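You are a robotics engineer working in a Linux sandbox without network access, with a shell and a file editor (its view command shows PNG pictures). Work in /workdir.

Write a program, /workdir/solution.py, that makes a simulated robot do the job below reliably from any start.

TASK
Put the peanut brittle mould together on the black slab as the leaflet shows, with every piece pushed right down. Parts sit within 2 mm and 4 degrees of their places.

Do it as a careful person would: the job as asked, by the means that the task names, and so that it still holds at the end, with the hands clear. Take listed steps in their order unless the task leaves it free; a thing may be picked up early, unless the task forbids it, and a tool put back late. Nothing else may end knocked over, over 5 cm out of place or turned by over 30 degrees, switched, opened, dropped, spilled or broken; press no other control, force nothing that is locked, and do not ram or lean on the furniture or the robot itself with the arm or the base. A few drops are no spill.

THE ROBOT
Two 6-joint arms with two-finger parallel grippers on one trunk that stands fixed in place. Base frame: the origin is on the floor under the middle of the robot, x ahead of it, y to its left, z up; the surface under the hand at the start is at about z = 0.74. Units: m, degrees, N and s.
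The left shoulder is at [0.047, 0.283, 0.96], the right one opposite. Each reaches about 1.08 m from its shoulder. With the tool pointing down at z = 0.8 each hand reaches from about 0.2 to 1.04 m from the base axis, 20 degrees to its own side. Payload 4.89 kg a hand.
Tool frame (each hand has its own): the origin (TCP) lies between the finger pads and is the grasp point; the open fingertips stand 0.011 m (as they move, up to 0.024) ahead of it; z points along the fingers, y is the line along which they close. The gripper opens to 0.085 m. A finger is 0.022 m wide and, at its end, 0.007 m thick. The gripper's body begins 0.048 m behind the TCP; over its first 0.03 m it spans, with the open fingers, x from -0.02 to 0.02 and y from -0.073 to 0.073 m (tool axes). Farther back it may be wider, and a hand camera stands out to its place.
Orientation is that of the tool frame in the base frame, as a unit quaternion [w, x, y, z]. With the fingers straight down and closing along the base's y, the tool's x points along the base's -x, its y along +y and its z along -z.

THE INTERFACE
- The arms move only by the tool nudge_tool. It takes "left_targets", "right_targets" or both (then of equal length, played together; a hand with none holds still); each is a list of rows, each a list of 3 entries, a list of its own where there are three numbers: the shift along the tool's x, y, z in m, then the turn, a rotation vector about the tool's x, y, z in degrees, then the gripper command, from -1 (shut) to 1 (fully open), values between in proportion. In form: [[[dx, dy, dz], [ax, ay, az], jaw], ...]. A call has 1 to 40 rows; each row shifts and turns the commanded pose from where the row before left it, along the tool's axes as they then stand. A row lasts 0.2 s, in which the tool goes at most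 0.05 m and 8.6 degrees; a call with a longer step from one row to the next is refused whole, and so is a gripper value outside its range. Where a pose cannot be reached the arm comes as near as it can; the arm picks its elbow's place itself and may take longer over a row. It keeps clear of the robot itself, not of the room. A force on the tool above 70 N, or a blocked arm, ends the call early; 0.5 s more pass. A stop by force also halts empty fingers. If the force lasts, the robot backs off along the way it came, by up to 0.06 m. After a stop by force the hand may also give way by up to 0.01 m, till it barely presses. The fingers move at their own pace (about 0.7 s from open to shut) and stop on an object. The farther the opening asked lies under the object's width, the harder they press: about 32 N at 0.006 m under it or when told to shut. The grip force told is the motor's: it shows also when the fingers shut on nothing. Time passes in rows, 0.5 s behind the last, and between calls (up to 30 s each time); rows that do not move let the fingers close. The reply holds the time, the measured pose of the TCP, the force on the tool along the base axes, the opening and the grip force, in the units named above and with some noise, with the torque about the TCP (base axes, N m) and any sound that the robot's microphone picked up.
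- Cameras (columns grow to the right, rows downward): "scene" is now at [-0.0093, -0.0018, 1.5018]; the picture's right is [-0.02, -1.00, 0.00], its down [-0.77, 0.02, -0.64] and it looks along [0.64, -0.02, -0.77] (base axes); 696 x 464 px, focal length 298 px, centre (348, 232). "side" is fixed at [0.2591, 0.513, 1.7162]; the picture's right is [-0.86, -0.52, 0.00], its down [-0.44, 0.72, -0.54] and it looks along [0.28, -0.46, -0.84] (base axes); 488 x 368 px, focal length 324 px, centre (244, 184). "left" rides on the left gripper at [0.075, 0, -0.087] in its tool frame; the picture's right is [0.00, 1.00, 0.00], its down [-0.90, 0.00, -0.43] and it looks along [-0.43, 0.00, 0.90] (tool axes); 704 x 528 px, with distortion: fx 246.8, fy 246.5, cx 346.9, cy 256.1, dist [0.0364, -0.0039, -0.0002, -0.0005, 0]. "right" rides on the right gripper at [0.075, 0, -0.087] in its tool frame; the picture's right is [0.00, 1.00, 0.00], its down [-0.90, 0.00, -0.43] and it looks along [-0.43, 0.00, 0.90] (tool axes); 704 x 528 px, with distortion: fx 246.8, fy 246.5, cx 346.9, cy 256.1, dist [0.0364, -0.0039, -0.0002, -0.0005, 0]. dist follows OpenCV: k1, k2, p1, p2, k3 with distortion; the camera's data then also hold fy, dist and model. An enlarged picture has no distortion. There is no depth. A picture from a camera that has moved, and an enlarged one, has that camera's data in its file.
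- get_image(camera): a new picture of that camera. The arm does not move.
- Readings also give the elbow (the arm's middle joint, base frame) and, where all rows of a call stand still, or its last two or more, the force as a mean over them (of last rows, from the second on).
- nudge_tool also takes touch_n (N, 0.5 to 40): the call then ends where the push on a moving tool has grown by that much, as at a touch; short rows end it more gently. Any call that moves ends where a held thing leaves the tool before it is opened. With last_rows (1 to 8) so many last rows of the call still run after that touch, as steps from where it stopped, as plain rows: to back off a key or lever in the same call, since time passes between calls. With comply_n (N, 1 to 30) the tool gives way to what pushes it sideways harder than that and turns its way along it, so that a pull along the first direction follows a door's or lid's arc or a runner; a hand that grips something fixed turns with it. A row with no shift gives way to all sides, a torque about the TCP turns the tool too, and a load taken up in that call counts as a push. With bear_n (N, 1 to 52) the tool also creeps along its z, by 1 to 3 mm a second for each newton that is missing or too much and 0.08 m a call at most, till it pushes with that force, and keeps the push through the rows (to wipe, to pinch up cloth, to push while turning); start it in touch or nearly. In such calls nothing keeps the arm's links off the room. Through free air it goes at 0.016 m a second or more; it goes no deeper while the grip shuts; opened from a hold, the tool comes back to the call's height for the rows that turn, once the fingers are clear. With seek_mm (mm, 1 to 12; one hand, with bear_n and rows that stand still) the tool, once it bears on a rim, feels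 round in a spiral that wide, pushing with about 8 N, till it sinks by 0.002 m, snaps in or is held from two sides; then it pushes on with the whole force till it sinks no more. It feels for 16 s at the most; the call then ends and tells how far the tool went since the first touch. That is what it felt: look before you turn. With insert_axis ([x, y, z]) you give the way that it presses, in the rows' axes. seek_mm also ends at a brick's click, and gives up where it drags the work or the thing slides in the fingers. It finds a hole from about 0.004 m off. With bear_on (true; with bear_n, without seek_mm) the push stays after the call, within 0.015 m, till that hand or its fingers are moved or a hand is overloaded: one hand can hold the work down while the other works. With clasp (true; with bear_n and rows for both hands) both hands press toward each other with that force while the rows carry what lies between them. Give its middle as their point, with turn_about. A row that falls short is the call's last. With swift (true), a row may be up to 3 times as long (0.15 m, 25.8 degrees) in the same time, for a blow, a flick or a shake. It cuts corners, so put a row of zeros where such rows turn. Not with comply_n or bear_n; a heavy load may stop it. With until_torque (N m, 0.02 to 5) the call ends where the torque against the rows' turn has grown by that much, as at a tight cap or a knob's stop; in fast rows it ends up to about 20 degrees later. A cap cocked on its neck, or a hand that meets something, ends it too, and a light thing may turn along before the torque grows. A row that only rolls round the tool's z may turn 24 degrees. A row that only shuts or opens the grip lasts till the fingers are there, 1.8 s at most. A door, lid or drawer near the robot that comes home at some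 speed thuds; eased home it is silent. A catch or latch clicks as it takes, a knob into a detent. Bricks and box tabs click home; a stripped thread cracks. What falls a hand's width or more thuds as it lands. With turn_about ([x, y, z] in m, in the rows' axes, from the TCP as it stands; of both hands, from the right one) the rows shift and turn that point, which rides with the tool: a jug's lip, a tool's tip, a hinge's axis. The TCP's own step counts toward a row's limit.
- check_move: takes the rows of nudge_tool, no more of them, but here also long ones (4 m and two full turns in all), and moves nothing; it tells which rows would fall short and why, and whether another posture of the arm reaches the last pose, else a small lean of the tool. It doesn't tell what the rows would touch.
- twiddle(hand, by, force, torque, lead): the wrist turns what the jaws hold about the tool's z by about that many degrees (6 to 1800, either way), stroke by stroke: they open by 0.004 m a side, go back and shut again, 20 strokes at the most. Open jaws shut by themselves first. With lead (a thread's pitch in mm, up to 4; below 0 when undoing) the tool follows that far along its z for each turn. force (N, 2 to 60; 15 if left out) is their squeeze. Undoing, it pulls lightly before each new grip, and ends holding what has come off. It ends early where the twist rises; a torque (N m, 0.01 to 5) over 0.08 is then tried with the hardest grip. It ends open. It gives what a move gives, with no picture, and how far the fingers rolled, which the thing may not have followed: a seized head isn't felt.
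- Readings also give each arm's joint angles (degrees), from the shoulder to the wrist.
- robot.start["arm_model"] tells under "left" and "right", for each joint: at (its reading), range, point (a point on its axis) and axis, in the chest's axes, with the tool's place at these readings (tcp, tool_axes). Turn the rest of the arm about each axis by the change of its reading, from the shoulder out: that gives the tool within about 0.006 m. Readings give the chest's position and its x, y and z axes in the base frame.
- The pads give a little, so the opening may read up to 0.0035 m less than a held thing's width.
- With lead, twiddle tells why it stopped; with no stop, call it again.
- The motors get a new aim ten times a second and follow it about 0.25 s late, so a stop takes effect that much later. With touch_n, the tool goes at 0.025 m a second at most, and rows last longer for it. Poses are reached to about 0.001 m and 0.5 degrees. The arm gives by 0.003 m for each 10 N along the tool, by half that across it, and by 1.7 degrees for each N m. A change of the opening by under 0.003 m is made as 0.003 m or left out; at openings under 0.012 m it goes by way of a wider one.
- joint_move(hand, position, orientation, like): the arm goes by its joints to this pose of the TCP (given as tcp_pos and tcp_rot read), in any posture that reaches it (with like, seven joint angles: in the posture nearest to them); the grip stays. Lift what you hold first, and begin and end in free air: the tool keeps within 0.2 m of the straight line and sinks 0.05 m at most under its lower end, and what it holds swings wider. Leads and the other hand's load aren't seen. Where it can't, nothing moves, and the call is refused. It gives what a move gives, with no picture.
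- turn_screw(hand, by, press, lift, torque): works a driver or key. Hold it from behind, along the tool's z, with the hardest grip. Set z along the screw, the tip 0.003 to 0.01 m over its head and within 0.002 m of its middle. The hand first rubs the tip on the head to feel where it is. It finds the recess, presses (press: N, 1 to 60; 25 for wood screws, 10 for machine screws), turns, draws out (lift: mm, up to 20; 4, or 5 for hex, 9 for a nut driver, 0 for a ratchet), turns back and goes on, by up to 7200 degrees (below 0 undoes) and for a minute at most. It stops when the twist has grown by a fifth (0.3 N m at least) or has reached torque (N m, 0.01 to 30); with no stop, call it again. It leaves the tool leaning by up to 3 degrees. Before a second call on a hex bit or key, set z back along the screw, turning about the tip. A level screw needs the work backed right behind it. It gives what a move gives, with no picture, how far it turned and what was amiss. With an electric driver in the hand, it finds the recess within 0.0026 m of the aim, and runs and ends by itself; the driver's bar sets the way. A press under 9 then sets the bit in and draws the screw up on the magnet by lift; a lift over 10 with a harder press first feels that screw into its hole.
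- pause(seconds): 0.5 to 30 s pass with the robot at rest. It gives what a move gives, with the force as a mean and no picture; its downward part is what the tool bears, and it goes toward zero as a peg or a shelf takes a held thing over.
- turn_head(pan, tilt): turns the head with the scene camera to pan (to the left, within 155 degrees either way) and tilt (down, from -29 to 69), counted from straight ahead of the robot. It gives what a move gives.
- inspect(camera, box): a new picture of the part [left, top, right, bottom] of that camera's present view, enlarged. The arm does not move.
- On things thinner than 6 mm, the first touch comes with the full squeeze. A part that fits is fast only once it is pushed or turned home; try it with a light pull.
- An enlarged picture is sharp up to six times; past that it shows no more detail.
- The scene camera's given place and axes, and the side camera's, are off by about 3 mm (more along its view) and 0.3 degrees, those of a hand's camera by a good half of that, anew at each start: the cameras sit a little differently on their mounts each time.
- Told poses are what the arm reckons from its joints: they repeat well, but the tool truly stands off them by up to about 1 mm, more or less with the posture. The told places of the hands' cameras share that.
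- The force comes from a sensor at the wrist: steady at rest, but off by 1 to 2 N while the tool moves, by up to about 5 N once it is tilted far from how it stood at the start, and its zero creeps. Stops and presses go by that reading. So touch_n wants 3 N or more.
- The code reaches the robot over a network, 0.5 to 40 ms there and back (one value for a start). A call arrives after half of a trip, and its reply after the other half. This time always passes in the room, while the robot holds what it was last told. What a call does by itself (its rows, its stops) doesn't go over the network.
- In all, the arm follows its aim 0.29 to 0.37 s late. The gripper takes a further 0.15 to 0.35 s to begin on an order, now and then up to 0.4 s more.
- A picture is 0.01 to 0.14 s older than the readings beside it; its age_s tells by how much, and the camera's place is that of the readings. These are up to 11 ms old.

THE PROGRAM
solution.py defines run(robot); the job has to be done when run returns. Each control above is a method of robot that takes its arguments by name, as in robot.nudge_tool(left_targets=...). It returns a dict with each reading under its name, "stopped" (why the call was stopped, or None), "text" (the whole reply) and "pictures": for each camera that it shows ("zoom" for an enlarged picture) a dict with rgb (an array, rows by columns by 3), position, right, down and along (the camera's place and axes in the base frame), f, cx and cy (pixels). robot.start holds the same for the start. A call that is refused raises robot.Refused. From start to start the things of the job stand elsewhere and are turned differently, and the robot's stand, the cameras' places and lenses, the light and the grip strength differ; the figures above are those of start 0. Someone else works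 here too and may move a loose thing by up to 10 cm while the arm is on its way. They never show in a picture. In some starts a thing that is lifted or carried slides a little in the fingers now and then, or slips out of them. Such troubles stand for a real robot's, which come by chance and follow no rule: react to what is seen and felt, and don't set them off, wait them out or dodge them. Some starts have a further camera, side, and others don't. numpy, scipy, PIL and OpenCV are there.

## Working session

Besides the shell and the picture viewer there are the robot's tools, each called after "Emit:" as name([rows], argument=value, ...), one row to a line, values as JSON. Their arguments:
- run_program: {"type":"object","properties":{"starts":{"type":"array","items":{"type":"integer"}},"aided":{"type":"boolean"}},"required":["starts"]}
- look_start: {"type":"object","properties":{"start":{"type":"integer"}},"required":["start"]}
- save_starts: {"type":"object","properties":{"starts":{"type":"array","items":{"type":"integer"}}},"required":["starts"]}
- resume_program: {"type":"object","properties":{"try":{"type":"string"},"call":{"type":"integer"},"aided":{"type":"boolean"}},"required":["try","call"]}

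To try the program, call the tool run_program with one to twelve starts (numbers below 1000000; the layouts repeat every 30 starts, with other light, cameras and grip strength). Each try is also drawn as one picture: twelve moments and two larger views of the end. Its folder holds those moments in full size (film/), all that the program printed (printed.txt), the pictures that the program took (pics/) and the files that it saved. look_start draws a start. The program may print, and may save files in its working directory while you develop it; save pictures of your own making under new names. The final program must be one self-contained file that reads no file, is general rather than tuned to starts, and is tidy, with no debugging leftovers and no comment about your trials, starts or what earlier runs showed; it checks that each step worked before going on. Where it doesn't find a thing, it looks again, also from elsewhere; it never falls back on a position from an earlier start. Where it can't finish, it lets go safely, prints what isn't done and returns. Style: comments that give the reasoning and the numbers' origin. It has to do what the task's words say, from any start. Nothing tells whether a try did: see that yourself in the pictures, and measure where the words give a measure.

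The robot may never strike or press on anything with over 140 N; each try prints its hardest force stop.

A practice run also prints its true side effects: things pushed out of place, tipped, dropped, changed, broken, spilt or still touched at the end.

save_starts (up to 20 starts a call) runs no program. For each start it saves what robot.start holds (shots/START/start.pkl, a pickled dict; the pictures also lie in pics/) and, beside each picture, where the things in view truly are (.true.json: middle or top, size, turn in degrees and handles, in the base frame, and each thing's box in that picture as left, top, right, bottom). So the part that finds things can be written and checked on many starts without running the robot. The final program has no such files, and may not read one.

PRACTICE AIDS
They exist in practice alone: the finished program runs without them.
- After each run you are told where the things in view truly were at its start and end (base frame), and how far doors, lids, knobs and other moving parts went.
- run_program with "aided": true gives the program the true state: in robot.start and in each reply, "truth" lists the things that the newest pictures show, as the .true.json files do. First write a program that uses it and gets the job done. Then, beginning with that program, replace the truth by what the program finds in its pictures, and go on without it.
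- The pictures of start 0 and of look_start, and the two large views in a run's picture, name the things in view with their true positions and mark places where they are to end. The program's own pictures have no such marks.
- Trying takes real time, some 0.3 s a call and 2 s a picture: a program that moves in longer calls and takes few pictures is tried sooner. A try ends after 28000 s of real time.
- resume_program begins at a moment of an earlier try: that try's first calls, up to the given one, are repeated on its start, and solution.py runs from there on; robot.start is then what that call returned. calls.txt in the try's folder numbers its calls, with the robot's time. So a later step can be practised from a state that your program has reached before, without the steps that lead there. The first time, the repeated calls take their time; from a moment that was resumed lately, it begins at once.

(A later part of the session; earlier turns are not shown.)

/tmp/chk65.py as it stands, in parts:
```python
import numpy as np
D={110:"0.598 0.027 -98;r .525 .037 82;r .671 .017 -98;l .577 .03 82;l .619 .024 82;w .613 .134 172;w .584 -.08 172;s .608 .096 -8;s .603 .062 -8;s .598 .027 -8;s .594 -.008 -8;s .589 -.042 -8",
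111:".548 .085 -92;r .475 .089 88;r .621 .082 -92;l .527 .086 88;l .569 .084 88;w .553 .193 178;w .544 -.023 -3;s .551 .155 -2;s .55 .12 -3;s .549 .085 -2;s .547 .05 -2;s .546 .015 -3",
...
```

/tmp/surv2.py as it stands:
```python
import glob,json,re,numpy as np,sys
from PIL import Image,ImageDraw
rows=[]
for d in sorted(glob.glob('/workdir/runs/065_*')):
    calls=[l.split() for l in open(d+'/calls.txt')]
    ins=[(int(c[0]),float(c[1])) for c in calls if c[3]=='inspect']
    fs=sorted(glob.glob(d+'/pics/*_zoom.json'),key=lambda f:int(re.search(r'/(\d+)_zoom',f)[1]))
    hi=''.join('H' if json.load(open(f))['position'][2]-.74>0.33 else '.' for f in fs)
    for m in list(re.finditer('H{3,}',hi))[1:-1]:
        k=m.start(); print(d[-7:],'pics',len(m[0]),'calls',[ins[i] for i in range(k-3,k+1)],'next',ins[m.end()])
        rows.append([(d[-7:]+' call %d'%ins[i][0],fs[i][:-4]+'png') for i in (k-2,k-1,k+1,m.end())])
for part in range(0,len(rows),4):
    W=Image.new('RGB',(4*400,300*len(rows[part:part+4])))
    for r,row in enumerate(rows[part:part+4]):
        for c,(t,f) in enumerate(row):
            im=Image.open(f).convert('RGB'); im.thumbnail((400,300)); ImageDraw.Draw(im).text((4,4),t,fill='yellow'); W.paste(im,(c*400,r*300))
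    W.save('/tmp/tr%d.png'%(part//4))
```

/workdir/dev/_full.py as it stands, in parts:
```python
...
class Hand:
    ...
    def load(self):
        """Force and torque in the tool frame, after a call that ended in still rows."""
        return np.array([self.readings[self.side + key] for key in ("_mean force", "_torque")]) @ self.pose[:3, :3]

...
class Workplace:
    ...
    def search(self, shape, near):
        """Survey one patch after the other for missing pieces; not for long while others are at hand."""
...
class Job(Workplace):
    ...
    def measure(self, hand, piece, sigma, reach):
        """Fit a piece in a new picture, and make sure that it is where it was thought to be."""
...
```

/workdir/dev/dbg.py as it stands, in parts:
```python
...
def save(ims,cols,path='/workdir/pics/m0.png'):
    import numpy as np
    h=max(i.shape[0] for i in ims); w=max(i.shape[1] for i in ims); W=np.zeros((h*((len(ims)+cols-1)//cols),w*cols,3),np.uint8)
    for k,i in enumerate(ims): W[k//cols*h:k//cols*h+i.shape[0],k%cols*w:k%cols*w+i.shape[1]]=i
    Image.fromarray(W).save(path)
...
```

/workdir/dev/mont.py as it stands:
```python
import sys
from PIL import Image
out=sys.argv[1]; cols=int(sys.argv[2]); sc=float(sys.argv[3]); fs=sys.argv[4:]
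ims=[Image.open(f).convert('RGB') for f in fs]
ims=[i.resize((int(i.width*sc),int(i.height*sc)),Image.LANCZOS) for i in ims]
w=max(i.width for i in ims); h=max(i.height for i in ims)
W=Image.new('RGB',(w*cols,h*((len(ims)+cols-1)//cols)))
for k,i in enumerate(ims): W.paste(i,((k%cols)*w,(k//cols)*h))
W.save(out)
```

Emit:
run_program(starts=[240,241,242,243,244,245,246,247,248,249])

```text
start 240: the program ran to its end; ended at 1280 s after 581 calls; force stops 0; side effects: none; picture: runs/068_start240/film.png
truly, at the start (base frame, m): stone slab middle [0.603, 0.045, 0.759], turned -88.0 degrees; grooved rail middle [0.663, 0.458, 0.76], turned -18.0 degrees; grooved rail middle [0.651, 0.349, 0.764], turned 179.0 degrees; long divider middle [0.649, 0.301, 0.764], turned -1.0 degrees; long divider middle [0.648, 0.257, 0.764], turned -1.0 degrees; end wall middle [0.637, -0.372, 0.764], turned -8.0 degrees; end wall middle [0.588, -0.479, 0.759], turned 44.0 degrees; short divider middle [0.664, -0.177, 0.764], turned -8.0 degrees; short divider middle [0.659, -0.216, 0.764], turned -8.0 degrees; short divider middle [0.653, -0.255, 0.764], turned -8.0 degrees; short divider middle [0.648, -0.293, 0.764], turned -8.0 degrees; short divider middle [0.642, -0.332, 0.764], turned -8.0 degrees; divider board middle [0.647, -0.296, 0.75], turned -98.0 degrees; rail board middle [0.65, 0.331, 0.75], turned -91.0 degrees
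truly, at the end (base frame, m): stone slab middle [0.605, 0.045, 0.759], turned -88.0 degrees; grooved rail middle [0.532, 0.042, 0.772], turned 92.0 degrees; grooved rail middle [0.678, 0.048, 0.772], turned -88.0 degrees; long divider middle [0.584, 0.044, 0.772], turned -88.0 degrees; long divider middle [0.626, 0.046, 0.772], turned -87.0 degrees; end wall middle [0.601, 0.153, 0.772], turned 3.0 degrees; end wall middle [0.61, -0.063, 0.772], turned 3.0 degrees; short divider middle [0.602, 0.115, 0.772], turned 3.0 degrees; short divider middle [0.604, 0.08, 0.772], turned 3.0 degrees; short divider middle [0.605, 0.045, 0.772], turned 3.0 degrees; short divider middle [0.607, 0.01, 0.772], turned 3.0 degrees; short divider middle [0.608, -0.025, 0.772], turned 3.0 degrees; napkin middle [0.406, -0.679, 0.755], its own corners [[0.432, -0.654, 0.74], [0.476, -0.714, 0.759], [0.418, -0.81, 0.741], [0.295, -0.589, 0.741]], 38% lying open; rail board middle [0.65, 0.33, 0.75], turned -91.0 degrees; divider board middle [0.648, -0.29, 0.75], turned -98.0 degrees

start 241: the program ran to its end; ended at 1291 s after 568 calls; force stops 0; side effects: none; picture: runs/068_start241/film.png
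truly, at the start (base frame, m): stone slab middle [0.562, 0.095, 0.759], turned -94.0 degrees; grooved rail middle [0.607, 0.446, 0.764], turned -1.0 degrees; grooved rail middle [0.606, 0.395, 0.764], turned 179.0 degrees; long divider middle [0.605, 0.347, 0.764], turned -1.0 degrees; long divider middle [0.604, 0.303, 0.764], turned -1.0 degrees; end wall middle [0.572, -0.429, 0.745], turned -134.0 degrees; end wall middle [0.64, -0.392, 0.762], turned 84.0 degrees; short divider middle [0.597, -0.108, 0.764], turned -5.0 degrees; short divider middle [0.594, -0.147, 0.764], turned -5.0 degrees; short divider middle [0.591, -0.186, 0.764], turned -5.0 degrees; short divider middle [0.587, -0.225, 0.764], turned -5.0 degrees; short divider middle [0.584, -0.264, 0.764], turned -5.0 degrees; divider board middle [0.587, -0.228, 0.75], turned -95.0 degrees; rail board middle [0.605, 0.377, 0.75], turned -91.0 degrees; leaflet middle [0.87, 0.08, 0.873], turned -90.0 degrees
truly, at the end (base frame, m): stone slab middle [0.563, 0.096, 0.759], turned -94.0 degrees; grooved rail middle [0.636, 0.091, 0.772], turned -94.0 degrees; grooved rail middle [0.491, 0.101, 0.772], turned 86.0 degrees; long divider middle [0.543, 0.098, 0.772], turned 86.0 degrees; long divider middle [0.585, 0.095, 0.772], turned 86.0 degrees; end wall middle [0.556, -0.012, 0.772], turned -4.0 degrees; end wall middle [0.571, 0.204, 0.772], turned -4.0 degrees; short divider middle [0.568, 0.166, 0.772], turned -4.0 degrees; short divider middle [0.566, 0.131, 0.772], turned -4.0 degrees; short divider middle [0.564, 0.096, 0.772], turned -4.0 degrees; short divider middle [0.561, 0.061, 0.772], turned -4.0 degrees; short divider middle [0.559, 0.026, 0.772], turned -4.0 degrees; rail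 board middle [0.605, 0.376, 0.75], turned -91.0 degrees; napkin middle [0.357, -0.629, 0.755], its own corners [[0.382, -0.604, 0.74], [0.426, -0.664, 0.759], [0.369, -0.76, 0.741], [0.245, -0.539, 0.741]], 38% lying open; divider board middle [0.587, -0.227, 0.75], turned -95.0 degrees

start 242: the program ran to its end; ended at 1605 s after 709 calls; force stops 0; side effects: none; picture: runs/068_start242/film.png
truly, at the start (base frame, m): stone slab middle [0.609, 0.121, 0.759], turned -91.0 degrees; grooved rail middle [0.626, 0.526, 0.762], turned 165.0 degrees; grooved rail middle [0.632, 0.432, 0.764], turned -175.0 degrees; long divider middle [0.636, 0.384, 0.764], turned 5.0 degrees; long divider middle [0.639, 0.34, 0.764], turned 5.0 degrees; end wall middle [0.729, -0.353, 0.745], turned -129.0 degrees; end wall middle [0.572, -0.388, 0.754], turned 136.0 degrees; short divider middle [0.628, -0.075, 0.764], turned 2.0 degrees; short divider middle [0.629, -0.114, 0.764], turned 2.0 degrees; short divider middle [0.631, -0.153, 0.764], turned 2.0 degrees; short divider middle [0.633, -0.192, 0.764], turned 2.0 degrees; short divider middle [0.634, -0.231, 0.764], turned 2.0 degrees; divider board middle [0.633, -0.195, 0.75], turned -88.0 degrees; rail board middle [0.633, 0.414, 0.75], turned -85.0 degrees; leaflet middle [0.92, 0.13, 0.873], turned -90.0 degrees
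truly, at the end (base frame, m): stone slab middle [0.612, 0.122, 0.759], turned -91.0 degrees; grooved rail middle [0.539, 0.123, 0.772], turned 89.0 degrees; grooved rail middle [0.686, 0.121, 0.772], turned -91.0 degrees; long divider middle [0.592, 0.122, 0.772], turned 89.0 degrees; long divider middle [0.634, 0.121, 0.772], turned 89.0 degrees; end wall middle [0.612, 0.014, 0.772], turned -1.0 degrees; end wall middle [0.614, 0.23, 0.772], turned 179.0 degrees; short divider middle [0.614, 0.192, 0.772], turned 0.0 degrees; short divider middle [0.613, 0.157, 0.772], turned -1.0 degrees; short divider middle [0.613, 0.122, 0.772], turned -1.0 degrees; short divider middle [0.613, 0.087, 0.772], turned -1.0 degrees; short divider middle [0.612, 0.052, 0.772], turned -1.0 degrees; napkin middle [0.406, -0.579, 0.755], its own corners [[0.432, -0.554, 0.74], [0.476, -0.614, 0.759], [0.418, -0.71, 0.741], [0.295, -0.489, 0.741]], 38% lying open; rail board middle [0.633, 0.414, 0.75], turned -85.0 degrees; divider board middle [0.633, -0.195, 0.75], turned -88.0 degrees

start 243: the program ran to its end; ended at 1488 s after 636 calls; force stops 0; side effects: none; picture: runs/068_start243/film.png
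truly, at the start (base frame, m): stone slab middle [0.744, 0.13, 0.759], turned -85.0 degrees; grooved rail middle [0.665, 0.538, 0.761], turned -25.0 degrees; grooved rail middle [0.744, 0.432, 0.764], turned -178.0 degrees; long divider middle [0.746, 0.384, 0.764], turned 2.0 degrees; long divider middle [0.747, 0.34, 0.764], turned 2.0 degrees; end wall middle [0.749, -0.354, 0.762], turned -100.0 degrees; end wall middle [0.665, -0.387, 0.754], turned 135.0 degrees; short divider middle [0.725, -0.075, 0.764], turned 0.0 degrees; short divider middle [0.725, -0.114, 0.764], turned 0.0 degrees; short divider middle [0.725, -0.153, 0.764], turned 0.0 degrees; short divider middle [0.725, -0.192, 0.764], turned 0.0 degrees; short divider middle [0.725, -0.231, 0.764], turned 0.0 degrees; rail board middle [0.745, 0.414, 0.75], turned -88.0 degrees; divider board middle [0.725, -0.195, 0.75], turned -90.0 degrees; napkin middle [0.506, -0.579, 0.755], its own corners [[0.532, -0.554, 0.74], [0.576, -0.614, 0.759], [0.518, -0.71, 0.741], [0.395, -0.489, 0.741]], 38% lying open
truly, at the end (base frame, m): stone slab middle [0.746, 0.131, 0.759], turned -85.0 degrees; grooved rail middle [0.674, 0.124, 0.772], turned 95.0 degrees; grooved rail middle [0.82, 0.138, 0.772], turned -85.0 degrees; long divider middle [0.726, 0.129, 0.772], turned -85.0 degrees; long divider middle [0.768, 0.133, 0.772], turned -85.0 degrees; end wall middle [0.737, 0.238, 0.772], turned -175.0 degrees; end wall middle [0.757, 0.023, 0.772], turned -174.0 degrees; short divider middle [0.74, 0.201, 0.772], turned 6.0 degrees; short divider middle [0.744, 0.166, 0.772], turned 5.0 degrees; short divider middle [0.747, 0.131, 0.772], turned 6.0 degrees; short divider middle [0.75, 0.096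, 0.772], turned 6.0 degrees; short divider middle [0.753, 0.061, 0.772], turned 5.0 degrees; napkin middle [0.506, -0.579, 0.755], its own corners [[0.532, -0.554, 0.74], [0.576, -0.614, 0.759], [0.518, -0.71, 0.741], [0.395, -0.489, 0.741]], 38% lying open

start 244: the program ran to its end; ended at 1537 s after 674 calls; force stops 0; side effects: none; picture: runs/068_start244/film.png
truly, at the start (base frame, m): stone slab middle [0.596, -0.035, 0.759], turned -91.0 degrees; grooved rail middle [0.629, 0.438, 0.751], turned 13.0 degrees; grooved rail middle [0.597, 0.306, 0.764], turned -179.0 degrees; long divider middle [0.598, 0.258, 0.764], turned 1.0 degrees; long divider middle [0.598, 0.214, 0.764], turned 1.0 degrees; end wall middle [0.496, -0.425, 0.764], turned 4.0 degrees; end wall middle [0.551, -0.551, 0.754], turned -32.0 degrees; short divider middle [0.575, -0.226, 0.764], turned 1.0 degrees; short divider middle [0.575, -0.264, 0.764], turned 1.0 degrees; short divider middle [0.575, -0.303, 0.764], turned 1.0 degrees; short divider middle [0.575, -0.342, 0.764], turned 1.0 degrees; short divider middle [0.575, -0.381, 0.764], turned 1.0 degrees; divider board middle [0.575, -0.345, 0.75], turned -89.0 degrees; rail board middle [0.597, 0.288, 0.75], turned -89.0 degrees; leaflet middle [0.871, -0.042, 0.873], turned -90.0 degrees
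truly, at the end (base frame, m): stone slab middle [0.598, -0.035, 0.759], turned -91.0 degrees; grooved rail middle [0.525, -0.034, 0.772], turned -91.0 degrees; grooved rail middle [0.671, -0.036, 0.772], turned -91.0 degrees; long divider middle [0.578, -0.034, 0.772], turned 89.0 degrees; long divider middle [0.619, -0.035, 0.772], turned 89.0 degrees; end wall middle [0.597, -0.143, 0.772], turned -1.0 degrees; end wall middle [0.6, 0.073, 0.772], turned -1.0 degrees; short divider middle [0.6, 0.035, 0.772], turned -1.0 degrees; short divider middle [0.599, 0.0, 0.772], turned -1.0 degrees; short divider middle [0.599, -0.035, 0.772], turned -1.0 degrees; short divider middle [0.598, -0.07, 0.772], turned -1.0 degrees; short divider middle [0.598, -0.104, 0.772], turned -1.0 degrees; rail board middle [0.597, 0.289, 0.75], turned -89.0 degrees; napkin middle [0.357, -0.729, 0.755], its own corners [[0.382, -0.704, 0.74], [0.426, -0.764, 0.759], [0.369, -0.86, 0.741], [0.245, -0.639, 0.741]], 38% lying open; divider board middle [0.56, -0.337, 0.75], turned -85.0 degrees

start 245: the program ran to its end; ended at 1168 s after 514 calls; force stops 0; side effects: none; picture: runs/068_start245/film.png
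truly, at the start (base frame, m): stone slab middle [0.639, -0.012, 0.759], turned -95.0 degrees; grooved rail middle [0.575, 0.373, 0.764], turned 169.0 degrees; grooved rail middle [0.653, 0.299, 0.764], turned 175.0 degrees; long divider middle [0.649, 0.251, 0.764], turned -5.0 degrees; long divider middle [0.645, 0.207, 0.764], turned -5.0 degrees; end wall middle [0.637, -0.417, 0.764], turned 1.0 degrees; end wall middle [0.583, -0.509, 0.76], turned 37.0 degrees; short divider middle [0.635, -0.22, 0.764], turned 1.0 degrees; short divider middle [0.635, -0.259, 0.764], turned 1.0 degrees; short divider middle [0.636, -0.298, 0.764], turned 1.0 degrees; short divider middle [0.636, -0.337, 0.764], turned 1.0 degrees; short divider middle [0.636, -0.376, 0.764], turned 1.0 degrees; divider board middle [0.636, -0.34, 0.75], turned -89.0 degrees; rail board middle [0.651, 0.281, 0.75], turned -95.0 degrees
truly, at the end (base frame, m): stone slab middle [0.641, -0.012, 0.759], turned -94.0 degrees; grooved rail middle [0.568, -0.006, 0.772], turned 85.0 degrees; grooved rail middle [0.714, -0.017, 0.772], turned -94.0 degrees; long divider middle [0.62, -0.01, 0.772], turned 86.0 degrees; long divider middle [0.662, -0.013, 0.772], turned 85.0 degrees; end wall middle [0.65, 0.096, 0.772], turned -4.0 degrees; end wall middle [0.633, -0.12, 0.772], turned -4.0 degrees; short divider middle [0.647, 0.058, 0.772], turned -4.0 degrees; short divider middle [0.644, 0.023, 0.772], turned -4.0 degrees; short divider middle [0.641, -0.012, 0.772], turned -4.0 degrees; short divider middle [0.638, -0.047, 0.772], turned -4.0 degrees; short divider middle [0.635, -0.082, 0.772], turned -4.0 degrees; napkin middle [0.407, -0.729, 0.755], its own corners [[0.432, -0.704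, 0.74], [0.476, -0.764, 0.759], [0.419, -0.86, 0.741], [0.295, -0.639, 0.741]], 38% lying open; rail board middle [0.651, 0.282, 0.75], turned -95.0 degrees; divider board middle [0.636, -0.339, 0.75], turned -89.0 degrees

start 246: the program ran to its end; ended at 1248 s after 569 calls; force stops 0; side effects: none; picture: runs/068_start246/film.png
truly, at the start (base frame, m): stone slab middle [0.603, 0.078, 0.759], turned -86.0 degrees; grooved rail middle [0.566, 0.527, 0.754], turned -179.0 degrees; grooved rail middle [0.586, 0.403, 0.764], turned -176.0 degrees; long divider middle [0.59, 0.356, 0.764], turned 4.0 degrees; long divider middle [0.593, 0.312, 0.764], turned 4.0 degrees; end wall middle [0.573, -0.444, 0.754], turned 43.0 degrees; end wall middle [0.49, -0.346, 0.764], turned -168.0 degrees; short divider middle [0.573, -0.124, 0.764], turned 0.0 degrees; short divider middle [0.573, -0.163, 0.764], turned 0.0 degrees; short divider middle [0.574, -0.202, 0.764], turned 0.0 degrees; short divider middle [0.574, -0.241, 0.764], turned 0.0 degrees; short divider middle [0.574, -0.28, 0.764], turned 0.0 degrees; divider board middle [0.574, -0.244, 0.75], turned -90.0 degrees; rail board middle [0.587, 0.386, 0.75], turned -86.0 degrees; leaflet middle [0.86, 0.098, 0.873], turned -91.0 degrees
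truly, at the end (base frame, m): stone slab middle [0.605, 0.079, 0.759], turned -86.0 degrees; grooved rail middle [0.532, 0.074, 0.772], turned 94.0 degrees; grooved rail middle [0.678, 0.085, 0.772], turned -86.0 degrees; long divider middle [0.584, 0.078, 0.772], turned -86.0 degrees; long divider middle [0.626, 0.081, 0.772], turned -86.0 degrees; end wall middle [0.613, -0.029, 0.772], turned 4.0 degrees; end wall middle [0.597, 0.187, 0.772], turned -176.0 degrees; short divider middle [0.601, 0.149, 0.772], turned 4.0 degrees; short divider middle [0.603, 0.114, 0.772], turned 4.0 degrees; short divider middle [0.606, 0.079, 0.772], turned 4.0 degrees; short divider middle [0.608, 0.044, 0.772], turned 5.0 degrees; short divider middle [0.611, 0.009, 0.772], turned 4.0 degrees; rail board middle [0.587, 0.386, 0.75], turned -86.0 degrees; napkin middle [0.357, -0.629, 0.755], its own corners [[0.382, -0.604, 0.74], [0.426, -0.664, 0.759], [0.369, -0.76, 0.741], [0.245, -0.539, 0.741]], 38% lying open; divider board middle [0.574, -0.241, 0.75], turned -90.0 degrees

start 247: the program ran to its end; ended at 1260 s after 554 calls; force stops 0; side effects: none; picture: runs/068_start247/film.png
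truly, at the start (base frame, m): stone slab middle [0.639, 0.133, 0.759], turned -87.0 degrees; grooved rail middle [0.665, 0.49, 0.764], turned 0.0 degrees; grooved rail middle [0.665, 0.438, 0.764], turned -180.0 degrees; long divider middle [0.665, 0.39, 0.764], turned 0.0 degrees; long divider middle [0.665, 0.346, 0.764], turned 0.0 degrees; end wall middle [0.531, -0.297, 0.754], turned 89.0 degrees; end wall middle [0.63, -0.362, 0.76], turned 70.0 degrees; short divider middle [0.628, -0.061, 0.764], turned 1.0 degrees; short divider middle [0.629, -0.1, 0.764], turned 1.0 degrees; short divider middle [0.63, -0.139, 0.764], turned 1.0 degrees; short divider middle [0.631, -0.178, 0.764], turned 1.0 degrees; short divider middle [0.632, -0.217, 0.764], turned 1.0 degrees; divider board middle [0.631, -0.181, 0.75], turned -89.0 degrees; rail board middle [0.665, 0.42, 0.75], turned -90.0 degrees; leaflet middle [0.92, 0.13, 0.873], turned -90.0 degrees
truly, at the end (base frame, m): stone slab middle [0.641, 0.134, 0.759], turned -87.0 degrees; grooved rail middle [0.714, 0.137, 0.772], turned -87.0 degrees; grooved rail middle [0.568, 0.131, 0.772], turned 93.0 degrees; long divider middle [0.62, 0.133, 0.772], turned -88.0 degrees; long divider middle [0.662, 0.135, 0.772], turned -88.0 degrees; end wall middle [0.636, 0.242, 0.772], turned 3.0 degrees; end wall middle [0.646, 0.026, 0.772], turned 3.0 degrees; short divider middle [0.638, 0.204, 0.772], turned 3.0 degrees; short divider middle [0.64, 0.169, 0.772], turned 3.0 degrees; short divider middle [0.641, 0.134, 0.772], turned 3.0 degrees; short divider middle [0.643, 0.099, 0.772], turned 3.0 degrees; short divider middle [0.645, 0.064, 0.772], turned 3.0 degrees; napkin middle [0.407, -0.579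, 0.755], its own corners [[0.432, -0.554, 0.74], [0.476, -0.614, 0.759], [0.419, -0.71, 0.741], [0.295, -0.489, 0.741]], 38% lying open; rail board middle [0.665, 0.421, 0.75], turned -90.0 degrees; divider board middle [0.631, -0.179, 0.75], turned -88.0 degrees

start 248: the program ran to its end; ended at 1367 s after 613 calls; force stops 0; side effects: none; picture: runs/068_start248/film.png
truly, at the start (base frame, m): stone slab middle [0.597, 0.091, 0.759], turned -90.0 degrees; grooved rail middle [0.709, 0.464, 0.764], turned -173.0 degrees; grooved rail middle [0.652, 0.401, 0.764], turned 179.0 degrees; long divider middle [0.651, 0.353, 0.764], turned -1.0 degrees; long divider middle [0.651, 0.309, 0.764], turned -1.0 degrees; end wall middle [0.616, -0.44, 0.754], turned -158.0 degrees; end wall middle [0.653, -0.355, 0.764], turned 0.0 degrees; short divider middle [0.652, -0.116, 0.764], turned 0.0 degrees; short divider middle [0.652, -0.155, 0.764], turned 0.0 degrees; short divider middle [0.653, -0.194, 0.764], turned 0.0 degrees; short divider middle [0.653, -0.233, 0.764], turned 0.0 degrees; short divider middle [0.653, -0.272, 0.764], turned 0.0 degrees; divider board middle [0.653, -0.236, 0.75], turned -90.0 degrees; rail board middle [0.652, 0.383, 0.75], turned -91.0 degrees; leaflet middle [0.92, 0.096, 0.873], turned -91.0 degrees
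truly, at the end (base frame, m): stone slab middle [0.599, 0.092, 0.759], turned -90.0 degrees; grooved rail middle [0.527, 0.092, 0.772], turned 90.0 degrees; grooved rail middle [0.673, 0.092, 0.772], turned -90.0 degrees; long divider middle [0.579, 0.092, 0.772], turned 90.0 degrees; long divider middle [0.621, 0.092, 0.772], turned -90.0 degrees; end wall middle [0.6, -0.016, 0.772], turned -180.0 degrees; end wall middle [0.6, 0.2, 0.772], turned 0.0 degrees; short divider middle [0.6, 0.162, 0.772], turned 0.0 degrees; short divider middle [0.6, 0.127, 0.772], turned 0.0 degrees; short divider middle [0.6, 0.092, 0.772], turned 0.0 degrees; short divider middle [0.6, 0.057, 0.772], turned 0.0 degrees; short divider middle [0.6, 0.022, 0.772], turned 0.0 degrees; napkin middle [0.406, -0.629, 0.755], its own corners [[0.432, -0.604, 0.74], [0.476, -0.664, 0.759], [0.418, -0.76, 0.741], [0.295, -0.539, 0.741]], 38% lying open; rail board middle [0.652, 0.384, 0.75], turned -91.0 degrees; divider board middle [0.653, -0.237, 0.75], turned -90.0 degrees

start 249: the program ran to its end; ended at 1125 s after 500 calls; force stops 1, the hardest at 70 N; side effects: none; picture: runs/068_start249/film.png
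truly, at the start (base frame, m): stone slab middle [0.602, 0.082, 0.759], turned -96.0 degrees; grooved rail middle [0.638, 0.532, 0.754], turned -5.0 degrees; grooved rail middle [0.595, 0.403, 0.764], turned 176.0 degrees; long divider middle [0.591, 0.355, 0.764], turned -4.0 degrees; long divider middle [0.589, 0.311, 0.764], turned -4.0 degrees; end wall middle [0.58, -0.46, 0.754], turned -167.0 degrees; end wall middle [0.6, -0.363, 0.764], turned 7.0 degrees; short divider middle [0.572, -0.126, 0.764], turned 7.0 degrees; short divider middle [0.576, -0.164, 0.764], turned 7.0 degrees; short divider middle [0.581, -0.203, 0.764], turned 7.0 degrees; short divider middle [0.585, -0.242, 0.764], turned 7.0 degrees; short divider middle [0.59, -0.281, 0.764], turned 7.0 degrees; divider board middle [0.586, -0.245, 0.75], turned -83.0 degrees; rail board middle [0.593, 0.385, 0.75], turned -94.0 degrees; leaflet middle [0.87, 0.069, 0.873], turned -91.0 degrees
truly, at the end (base frame, m): stone slab middle [0.603, 0.083, 0.759], turned -96.0 degrees; grooved rail middle [0.531, 0.091, 0.772], turned 84.0 degrees; grooved rail middle [0.676, 0.075, 0.772], turned -96.0 degrees; long divider middle [0.583, 0.085, 0.772], turned 84.0 degrees; long divider middle [0.625, 0.081, 0.772], turned 84.0 degrees; end wall middle [0.592, -0.024, 0.772], turned 174.0 degrees; end wall middle [0.616, 0.19, 0.772], turned -6.0 degrees; short divider middle [0.612, 0.152, 0.772], turned -6.0 degrees; short divider middle [0.608, 0.118, 0.772], turned -6.0 degrees; short divider middle [0.604, 0.083, 0.772], turned -6.0 degrees; short divider middle [0.6, 0.048, 0.772], turned -7.0 degrees; short divider middle [0.596, 0.013, 0.772], turned -6.0 degrees; rail board middle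 [0.593, 0.385, 0.75], turned -94.0 degrees; napkin middle [0.357, -0.629, 0.755], its own corners [[0.382, -0.604, 0.74], [0.426, -0.664, 0.759], [0.369, -0.76, 0.741], [0.245, -0.539, 0.741]], 38% lying open; divider board middle [0.586, -0.244, 0.75], turned -83.0 degrees
```

```bash
cd /workdir; python3 - <<'EOF'
import re
s=open('/tmp/chk65.py').read()
D='''D={240:".605 .045 -88;r .532 .042 92;r .678 .048 -88;l .584 .044 -88;l .626 .046 -87;w .601 .153 3;w .61 -.063 3;s .602 .115 3;s .604 .08 3;s .605 .045 3;s .607 .01 3;s .608 -.025 3",
241:".563 .096 -94;r .636 .091 -94;r .491 .101 86;l .543 .098 86;l .585 .095 86;w .556 -.012 -4;w .571 .204 -4;s .568 .166 -4;s .566 .131 -4;s .564 .096 -4;s .561 .061 -4;s .559 .026 -4",
242:".612 .122 -91;r .539 .123 89;r .686 .121 -91;l .592 .122 89;l .634 .121 89;w .612 .014 -1;w .614 .23 179;s .614 .192 0;s .613 .157 -1;s .613 .122 -1;s .613 .087 -1;s .612 .052 -1",
243:".746 .131 -85;r .674 .124 95;r .82 .138 -85;l .726 .129 -85;l .768 .133 -85;w .737 .238 -175;w .757 .023 -174;s .74 .201 6;s .744 .166 5;s .747 .131 6;s .75 .096 6;s .753 .061 5",
244:".598 -.035 -91;r .525 -.034 -91;r .671 -.036 -91;l .578 -.034 89;l .619 -.035 89;w .597 -.143 -1;w .6 .073 -1;s .6 .035 -1;s .599 0 -1;s .599 -.035 -1;s .598 -.07 -1;s .598 -.104 -1",
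245:".641 -.012 -94;r .568 -.006 85;r .714 -.017 -94;l .62 -.01 86;l .662 -.013 85;w .65 .096 -4;w .633 -.12 -4;s .647 .058 -4;s .644 .023 -4;s .641 -.012 -4;s .638 -.047 -4;s .635 -.082 -4",
246:".605 .079 -86;r .532 .074 94;r .678 .085 -86;l .584 .078 -86;l .626 .081 -86;w .613 -.029 4;w .597 .187 -176;s .601 .149 4;s .603 .114 4;s .606 .079 4;s .608 .044 5;s .611 .009 4",
247:".641 .134 -87;r .714 .137 -87;r .568 .131 93;l .62 .133 -88;l .662 .135 -88;w .636 .242 3;w .646 .026 3;s .638 .204 3;s .64 .169 3;s .641 .134 3;s .643 .099 3;s .645 .064 3",
248:".599 .092 -90;r .527 .092 90;r .673 .092 -90;l .579 .092 90;l .621 .092 -90;w .6 -.016 -180;w .6 .2 0;s .6 .162 0;s .6 .127 0;s .6 .092 0;s .6 .057 0;s .6 .022 0",
249:".603 .083 -96;r .531 .091 84;r .676 .075 -96;l .583 .085 84;l .625 .081 84;w .592 -.024 174;w .616 .19 -6;s .612 .152 -6;s .608 .118 -6;s .604 .083 -6;s .6 .048 -7;s .596 .013 -6"}
'''
exec('import numpy as np\n'+D+s[s.index('S={'):])
EOF
cat runs/068_*/printed.txt | head; f=""; for d in runs/068_*; do cmp $d/solution.py solution.py; f="$f $(ls $d/pics/*.png | tail -2 | head -1)"; done; python3 dev/mont.py /tmp/end68.png 4 0.45 $f; sed -i 's/065_/068_/' /tmp/surv2.py; rm -f /tmp/tr*.png; python3 /tmp/surv2.py | cut -c1-120
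```

```text
240 seats 11 worst mm (np.float64(1.3), 'w') deg 1.0
241 seats 11 worst mm (np.float64(1.1), 'l') deg 0
242 seats 11 worst mm (np.float64(2.0), 'w') deg 1.0
243 seats 11 worst mm (np.float64(1.5), 'w') deg 1.0
244 seats 11 worst mm (np.float64(1.6), 's') deg 0
245 seats 11 worst mm (np.float64(1.5), 'w') deg 1.0
246 seats 11 worst mm (np.float64(1.1), 's') deg 1.0
247 seats 11 worst mm (np.float64(0.8), 'w') deg 1.0
248 seats 11 worst mm (np.float64(1.1), 'w') deg 0
249 seats 11 worst mm (np.float64(1.9), 'w') deg 1.0
tart240 pics 3 calls [(237, 542.1), (239, 545.2), (241, 548.1), (250, 564.7)] next (256, 578.4)
tart240 pics 3 calls [(402, 891.3), (404, 895.1), (406, 898.0), (415, 914.9)] next (421, 925.1)
tart240 pics 3 calls [(419, 919.9), (421, 925.1), (423, 928.0), (433, 947.8)] next (439, 958.0)
tart241 pics 3 calls [(25, 47.9), (27, 58.3), (29, 61.3), (34, 69.4)] next (40, 80.4)
tart241 pics 3 calls [(140, 313.6), (142, 318.2), (144, 321.2), (153, 338.5)] next (159, 348.3)
tart242 pics 4 calls [(51, 114.4), (53, 118.3), (55, 121.2), (65, 144.9)] next (74, 161.7)
tart242 pics 3 calls [(152, 340.1), (154, 344.3), (156, 347.2), (161, 356.1)] next (167, 365.6)
tart243 pics 3 calls [(25, 53.4), (27, 62.2), (29, 65.2), (38, 83.6)] next (44, 93.7)
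tart244 pics 3 calls [(88, 199.2), (90, 203.3), (92, 206.2), (102, 226.5)] next (108, 238.8)
tart244 pics 4 calls [(312, 713.3), (314, 716.2), (320, 729.0), (372, 860.6)] next (381, 877.8)
tart246 pics 3 calls [(25, 47.3), (27, 58.9), (29, 61.7), (38, 77.6)] next (44, 88.1)
tart246 pics 3 calls [(68, 140.4), (70, 144.4), (72, 147.3), (81, 163.7)] next (87, 173.3)
tart247 pics 3 calls [(25, 50.7), (27, 62.3), (29, 65.2), (34, 73.6)] next (40, 84.7)
```

View /tmp/end68.png

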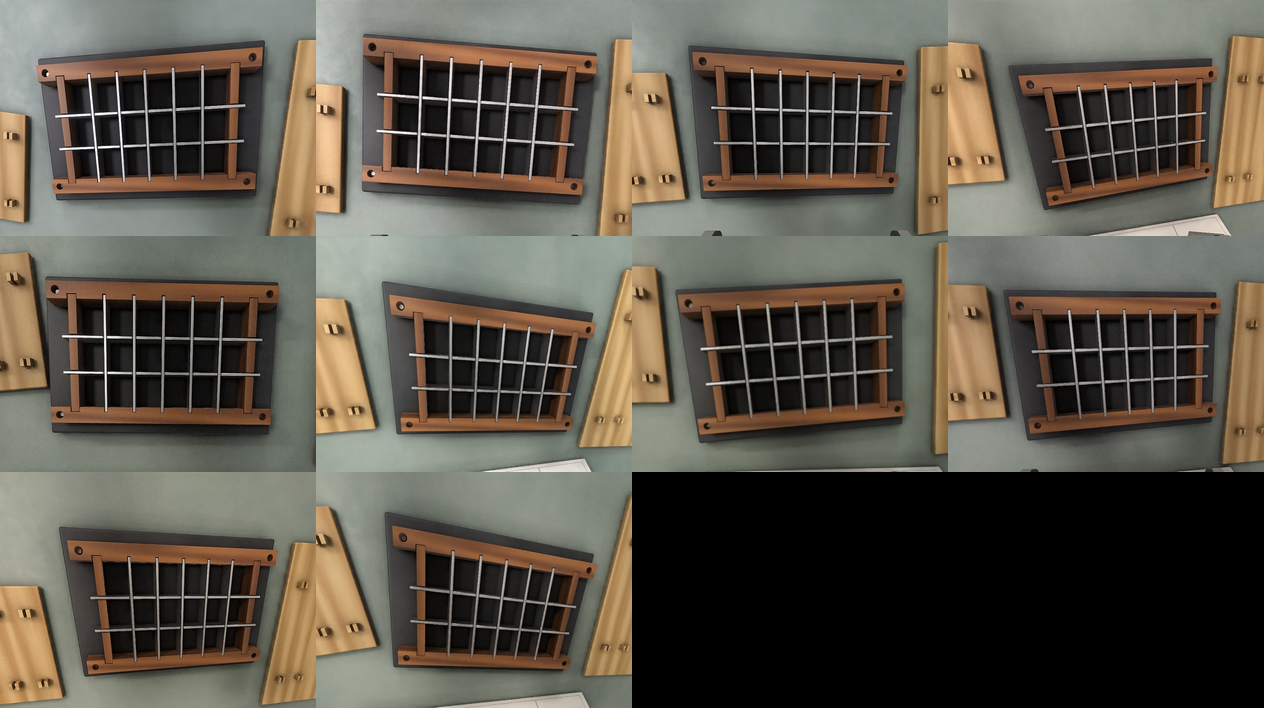

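```bash
cd /workdir; python3 - <<'EOF'
import glob,re,json
from PIL import Image,ImageDraw
def pics(d):
    calls=[l.split() for l in open(d+'/calls.txt')]
    ins=[int(c[0]) for c in calls if c[3]=='inspect']
    fs=sorted(glob.glob(d+'/pics/*_zoom.png'),key=lambda f:int(re.search(r'/(\d+)_zoom',f)[1]))
    return dict(zip(ins,fs))
def sheet(items,cols,w,path):
    h=w*3//4; W=Image.new('RGB',(cols*w,h*((len(items)+cols-1)//cols)))
    for k,(s,n) in enumerate(items):
        m=pics('runs/068_start%d'%s); im=Image.open(m[n]).convert('RGB'); im.thumbnail((w,h)); ImageDraw.Draw(im).text((4,4),'%d call %d'%(s,n),fill='yellow'); W.paste(im,(k%cols*w,k//cols*h))
    W.save(path)
m=pics('runs/068_start244'); print([(n,[round(x,3) for x in json.load(open(m[n][:-3]+'json'))['position']]) for n in m if 305<n<420])
ns=[n for n in m if 313<n<400]
sheet([(244,n) for n in (ns[0],ns[1],ns[3],ns[-3])],2,600,'/tmp/s244.png')
sheet([(240,256),(240,421),(240,439),(241,29),(241,159),(242,74),(242,156),(243,44),(244,108),(246,44),(246,87),(247,29)],4,300,'/tmp/s68.png')
EOF
```

```text
[(309, [0.579, -0.035, 1.015]), (312, [0.501, -0.229, 0.991]), (314, [0.5, -0.228, 0.908]), (320, [0.537, 0.036, 0.926]), (372, [0.494, -0.093, 1.157]), (374, [0.476, -0.048, 1.103]), (376, [0.619, -0.106, 1.101]), (378, [0.597, 0.046, 1.103]), (381, [0.548, 0.037, 1.03]), (383, [0.533, 0.038, 0.949]), (396, [0.537, 0.037, 0.928]), (416, [0.579, -0.035, 1.015]), (419, [0.485, -0.272, 0.991])]
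```

View /tmp/s244.png

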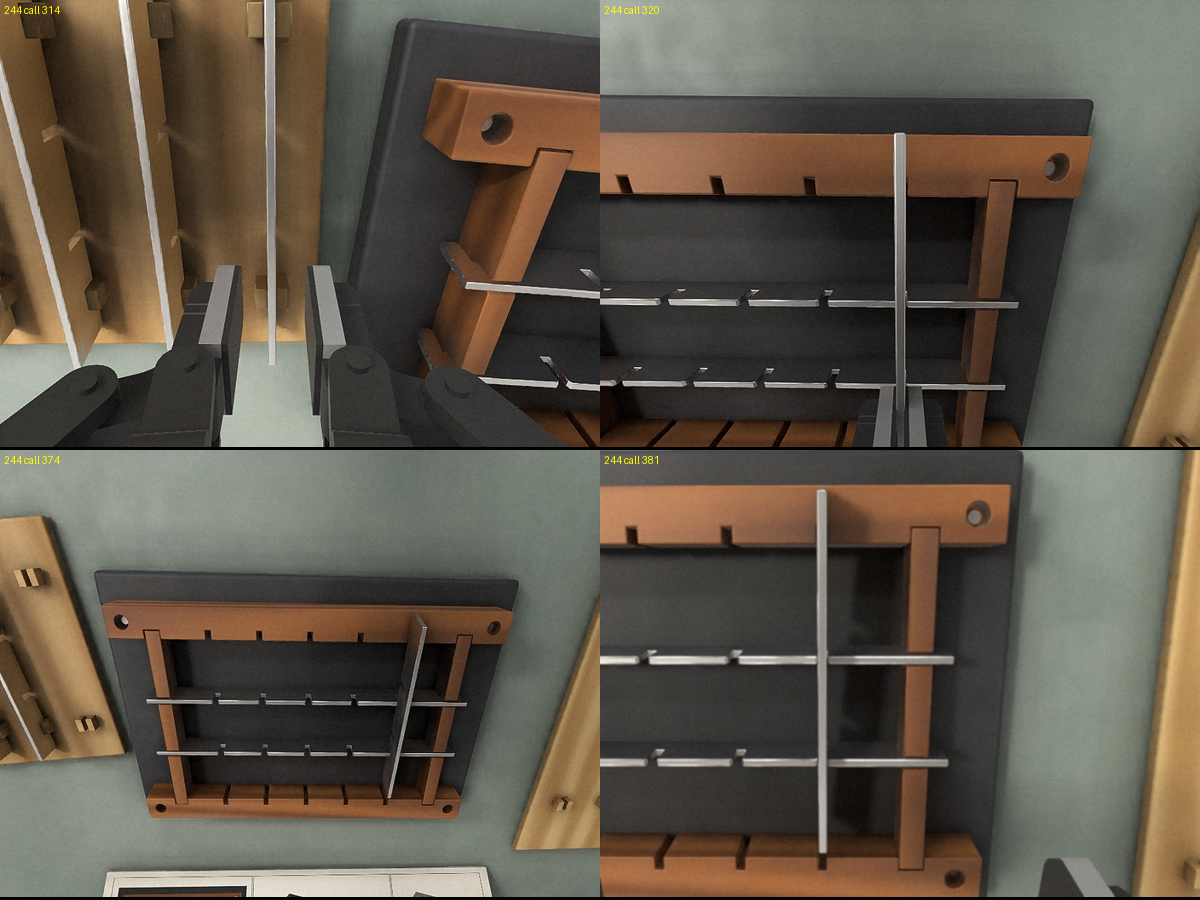

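View /tmp/s68.png

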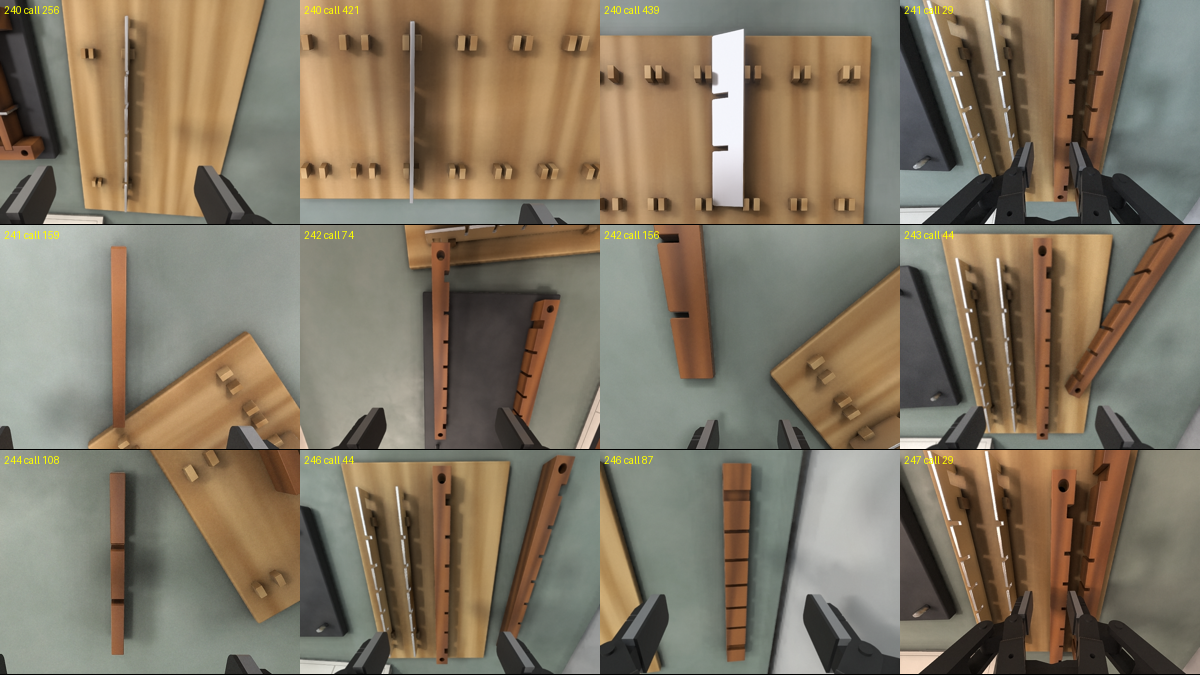

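```bash
cd /workdir
grep -n "^def slide(" -A16 dev/src/d_find.py | cut -d- -f2-; grep -n "^def visible_edges" -A20 dev/src/c_vision.py | cut -d- -f2-; grep -n "slide(" dev/src/*.py | cut -c1-150
```

```text
95:def slide(body, views, reach):
    """Shift the body lengthwise, by up to `reach`, to where its edges are met best; tells how well."""
    steps = np.arange(0, reach, 2.2 / views[0].locate(body.centre, X)[2])  # about two pixels each
    shifts = np.r_[steps, -steps[1:]][:, None] * body.T[:3, 0]
    score, count = -0.03 * np.linalg.norm(shifts, axis=1) / MM * (reach < 0.01), 0
    for view in views:
        point, direction = visible_edges(body, view, anywhere=True)
        some = (np.arange(len(point)) % 2 == 0) | (np.abs(direction[:, 0]) < 0.9)
        point, direction = apply(body.T, point[some]), direction[some] @ body.T[:3, :3].T
        count += len(point)
        normal, uv = view.locate(point, direction)[1], view.project(point + shifts[:, None])[0]
        score += ((view.response(uv, normal, 1.3) - 0.25) * (view.at(view.free, uv) > 0)).sum(1)
    body.T = shifted(body.T, shifts[score.argmax()])
    return score.max() / count


def fit_held(piece, view):
116:def visible_edges(body, view, others=(), anywhere=False):
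    """The body's edge points that the view should show, in its own frame, and their directions."""
    point, direction, a, b = np.moveaxis(body.shape.edges, 1, 0)
    sight = unit(apply(inverse(body.T), view.eye) - point)
    facing_a, facing_b = (sight * a).sum(1) > 0, (sight * b).sum(1) > 0
    keep = (facing_a | facing_b) & (np.abs((sight * direction).sum(1)) < 0.9)
    if body.shape.rounding:  # a rounded edge is sharp only in outline, where the ray grazes it
        keep &= facing_a != facing_b
        out = unit(np.cross(sight, direction))
        out *= np.sign((out * (a + b)).sum(1))[:, None]
        point = point + body.shape.rounding * (out - a - b)
    world = apply(body.T, point)
    keep &= anywhere | (view.at(view.free, view.project(world)[0]) > 0)
    keep[keep] = ~hidden(world[keep], view.eye, [body, *(o for o in others if o is not body)])
    return point[keep], direction[keep]


# How far things may be off in a fit: mm along, then degrees about, their own axes.
FIXED = (0.001,) * 6
ON_TABLE = (10, 10, 0.01, 0.001, 0.001, 3)
GUESSED = (3, 2, 2, 6, 1.5, 1.5)
dev/src/d_find.py:95:def slide(body, views, reach):
dev/src/d_find.py:237:        if slide(body, views, reach) > 0.08:
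dev/src/g_job.py:318:            slide(piece, [view], 6 * MM)
```

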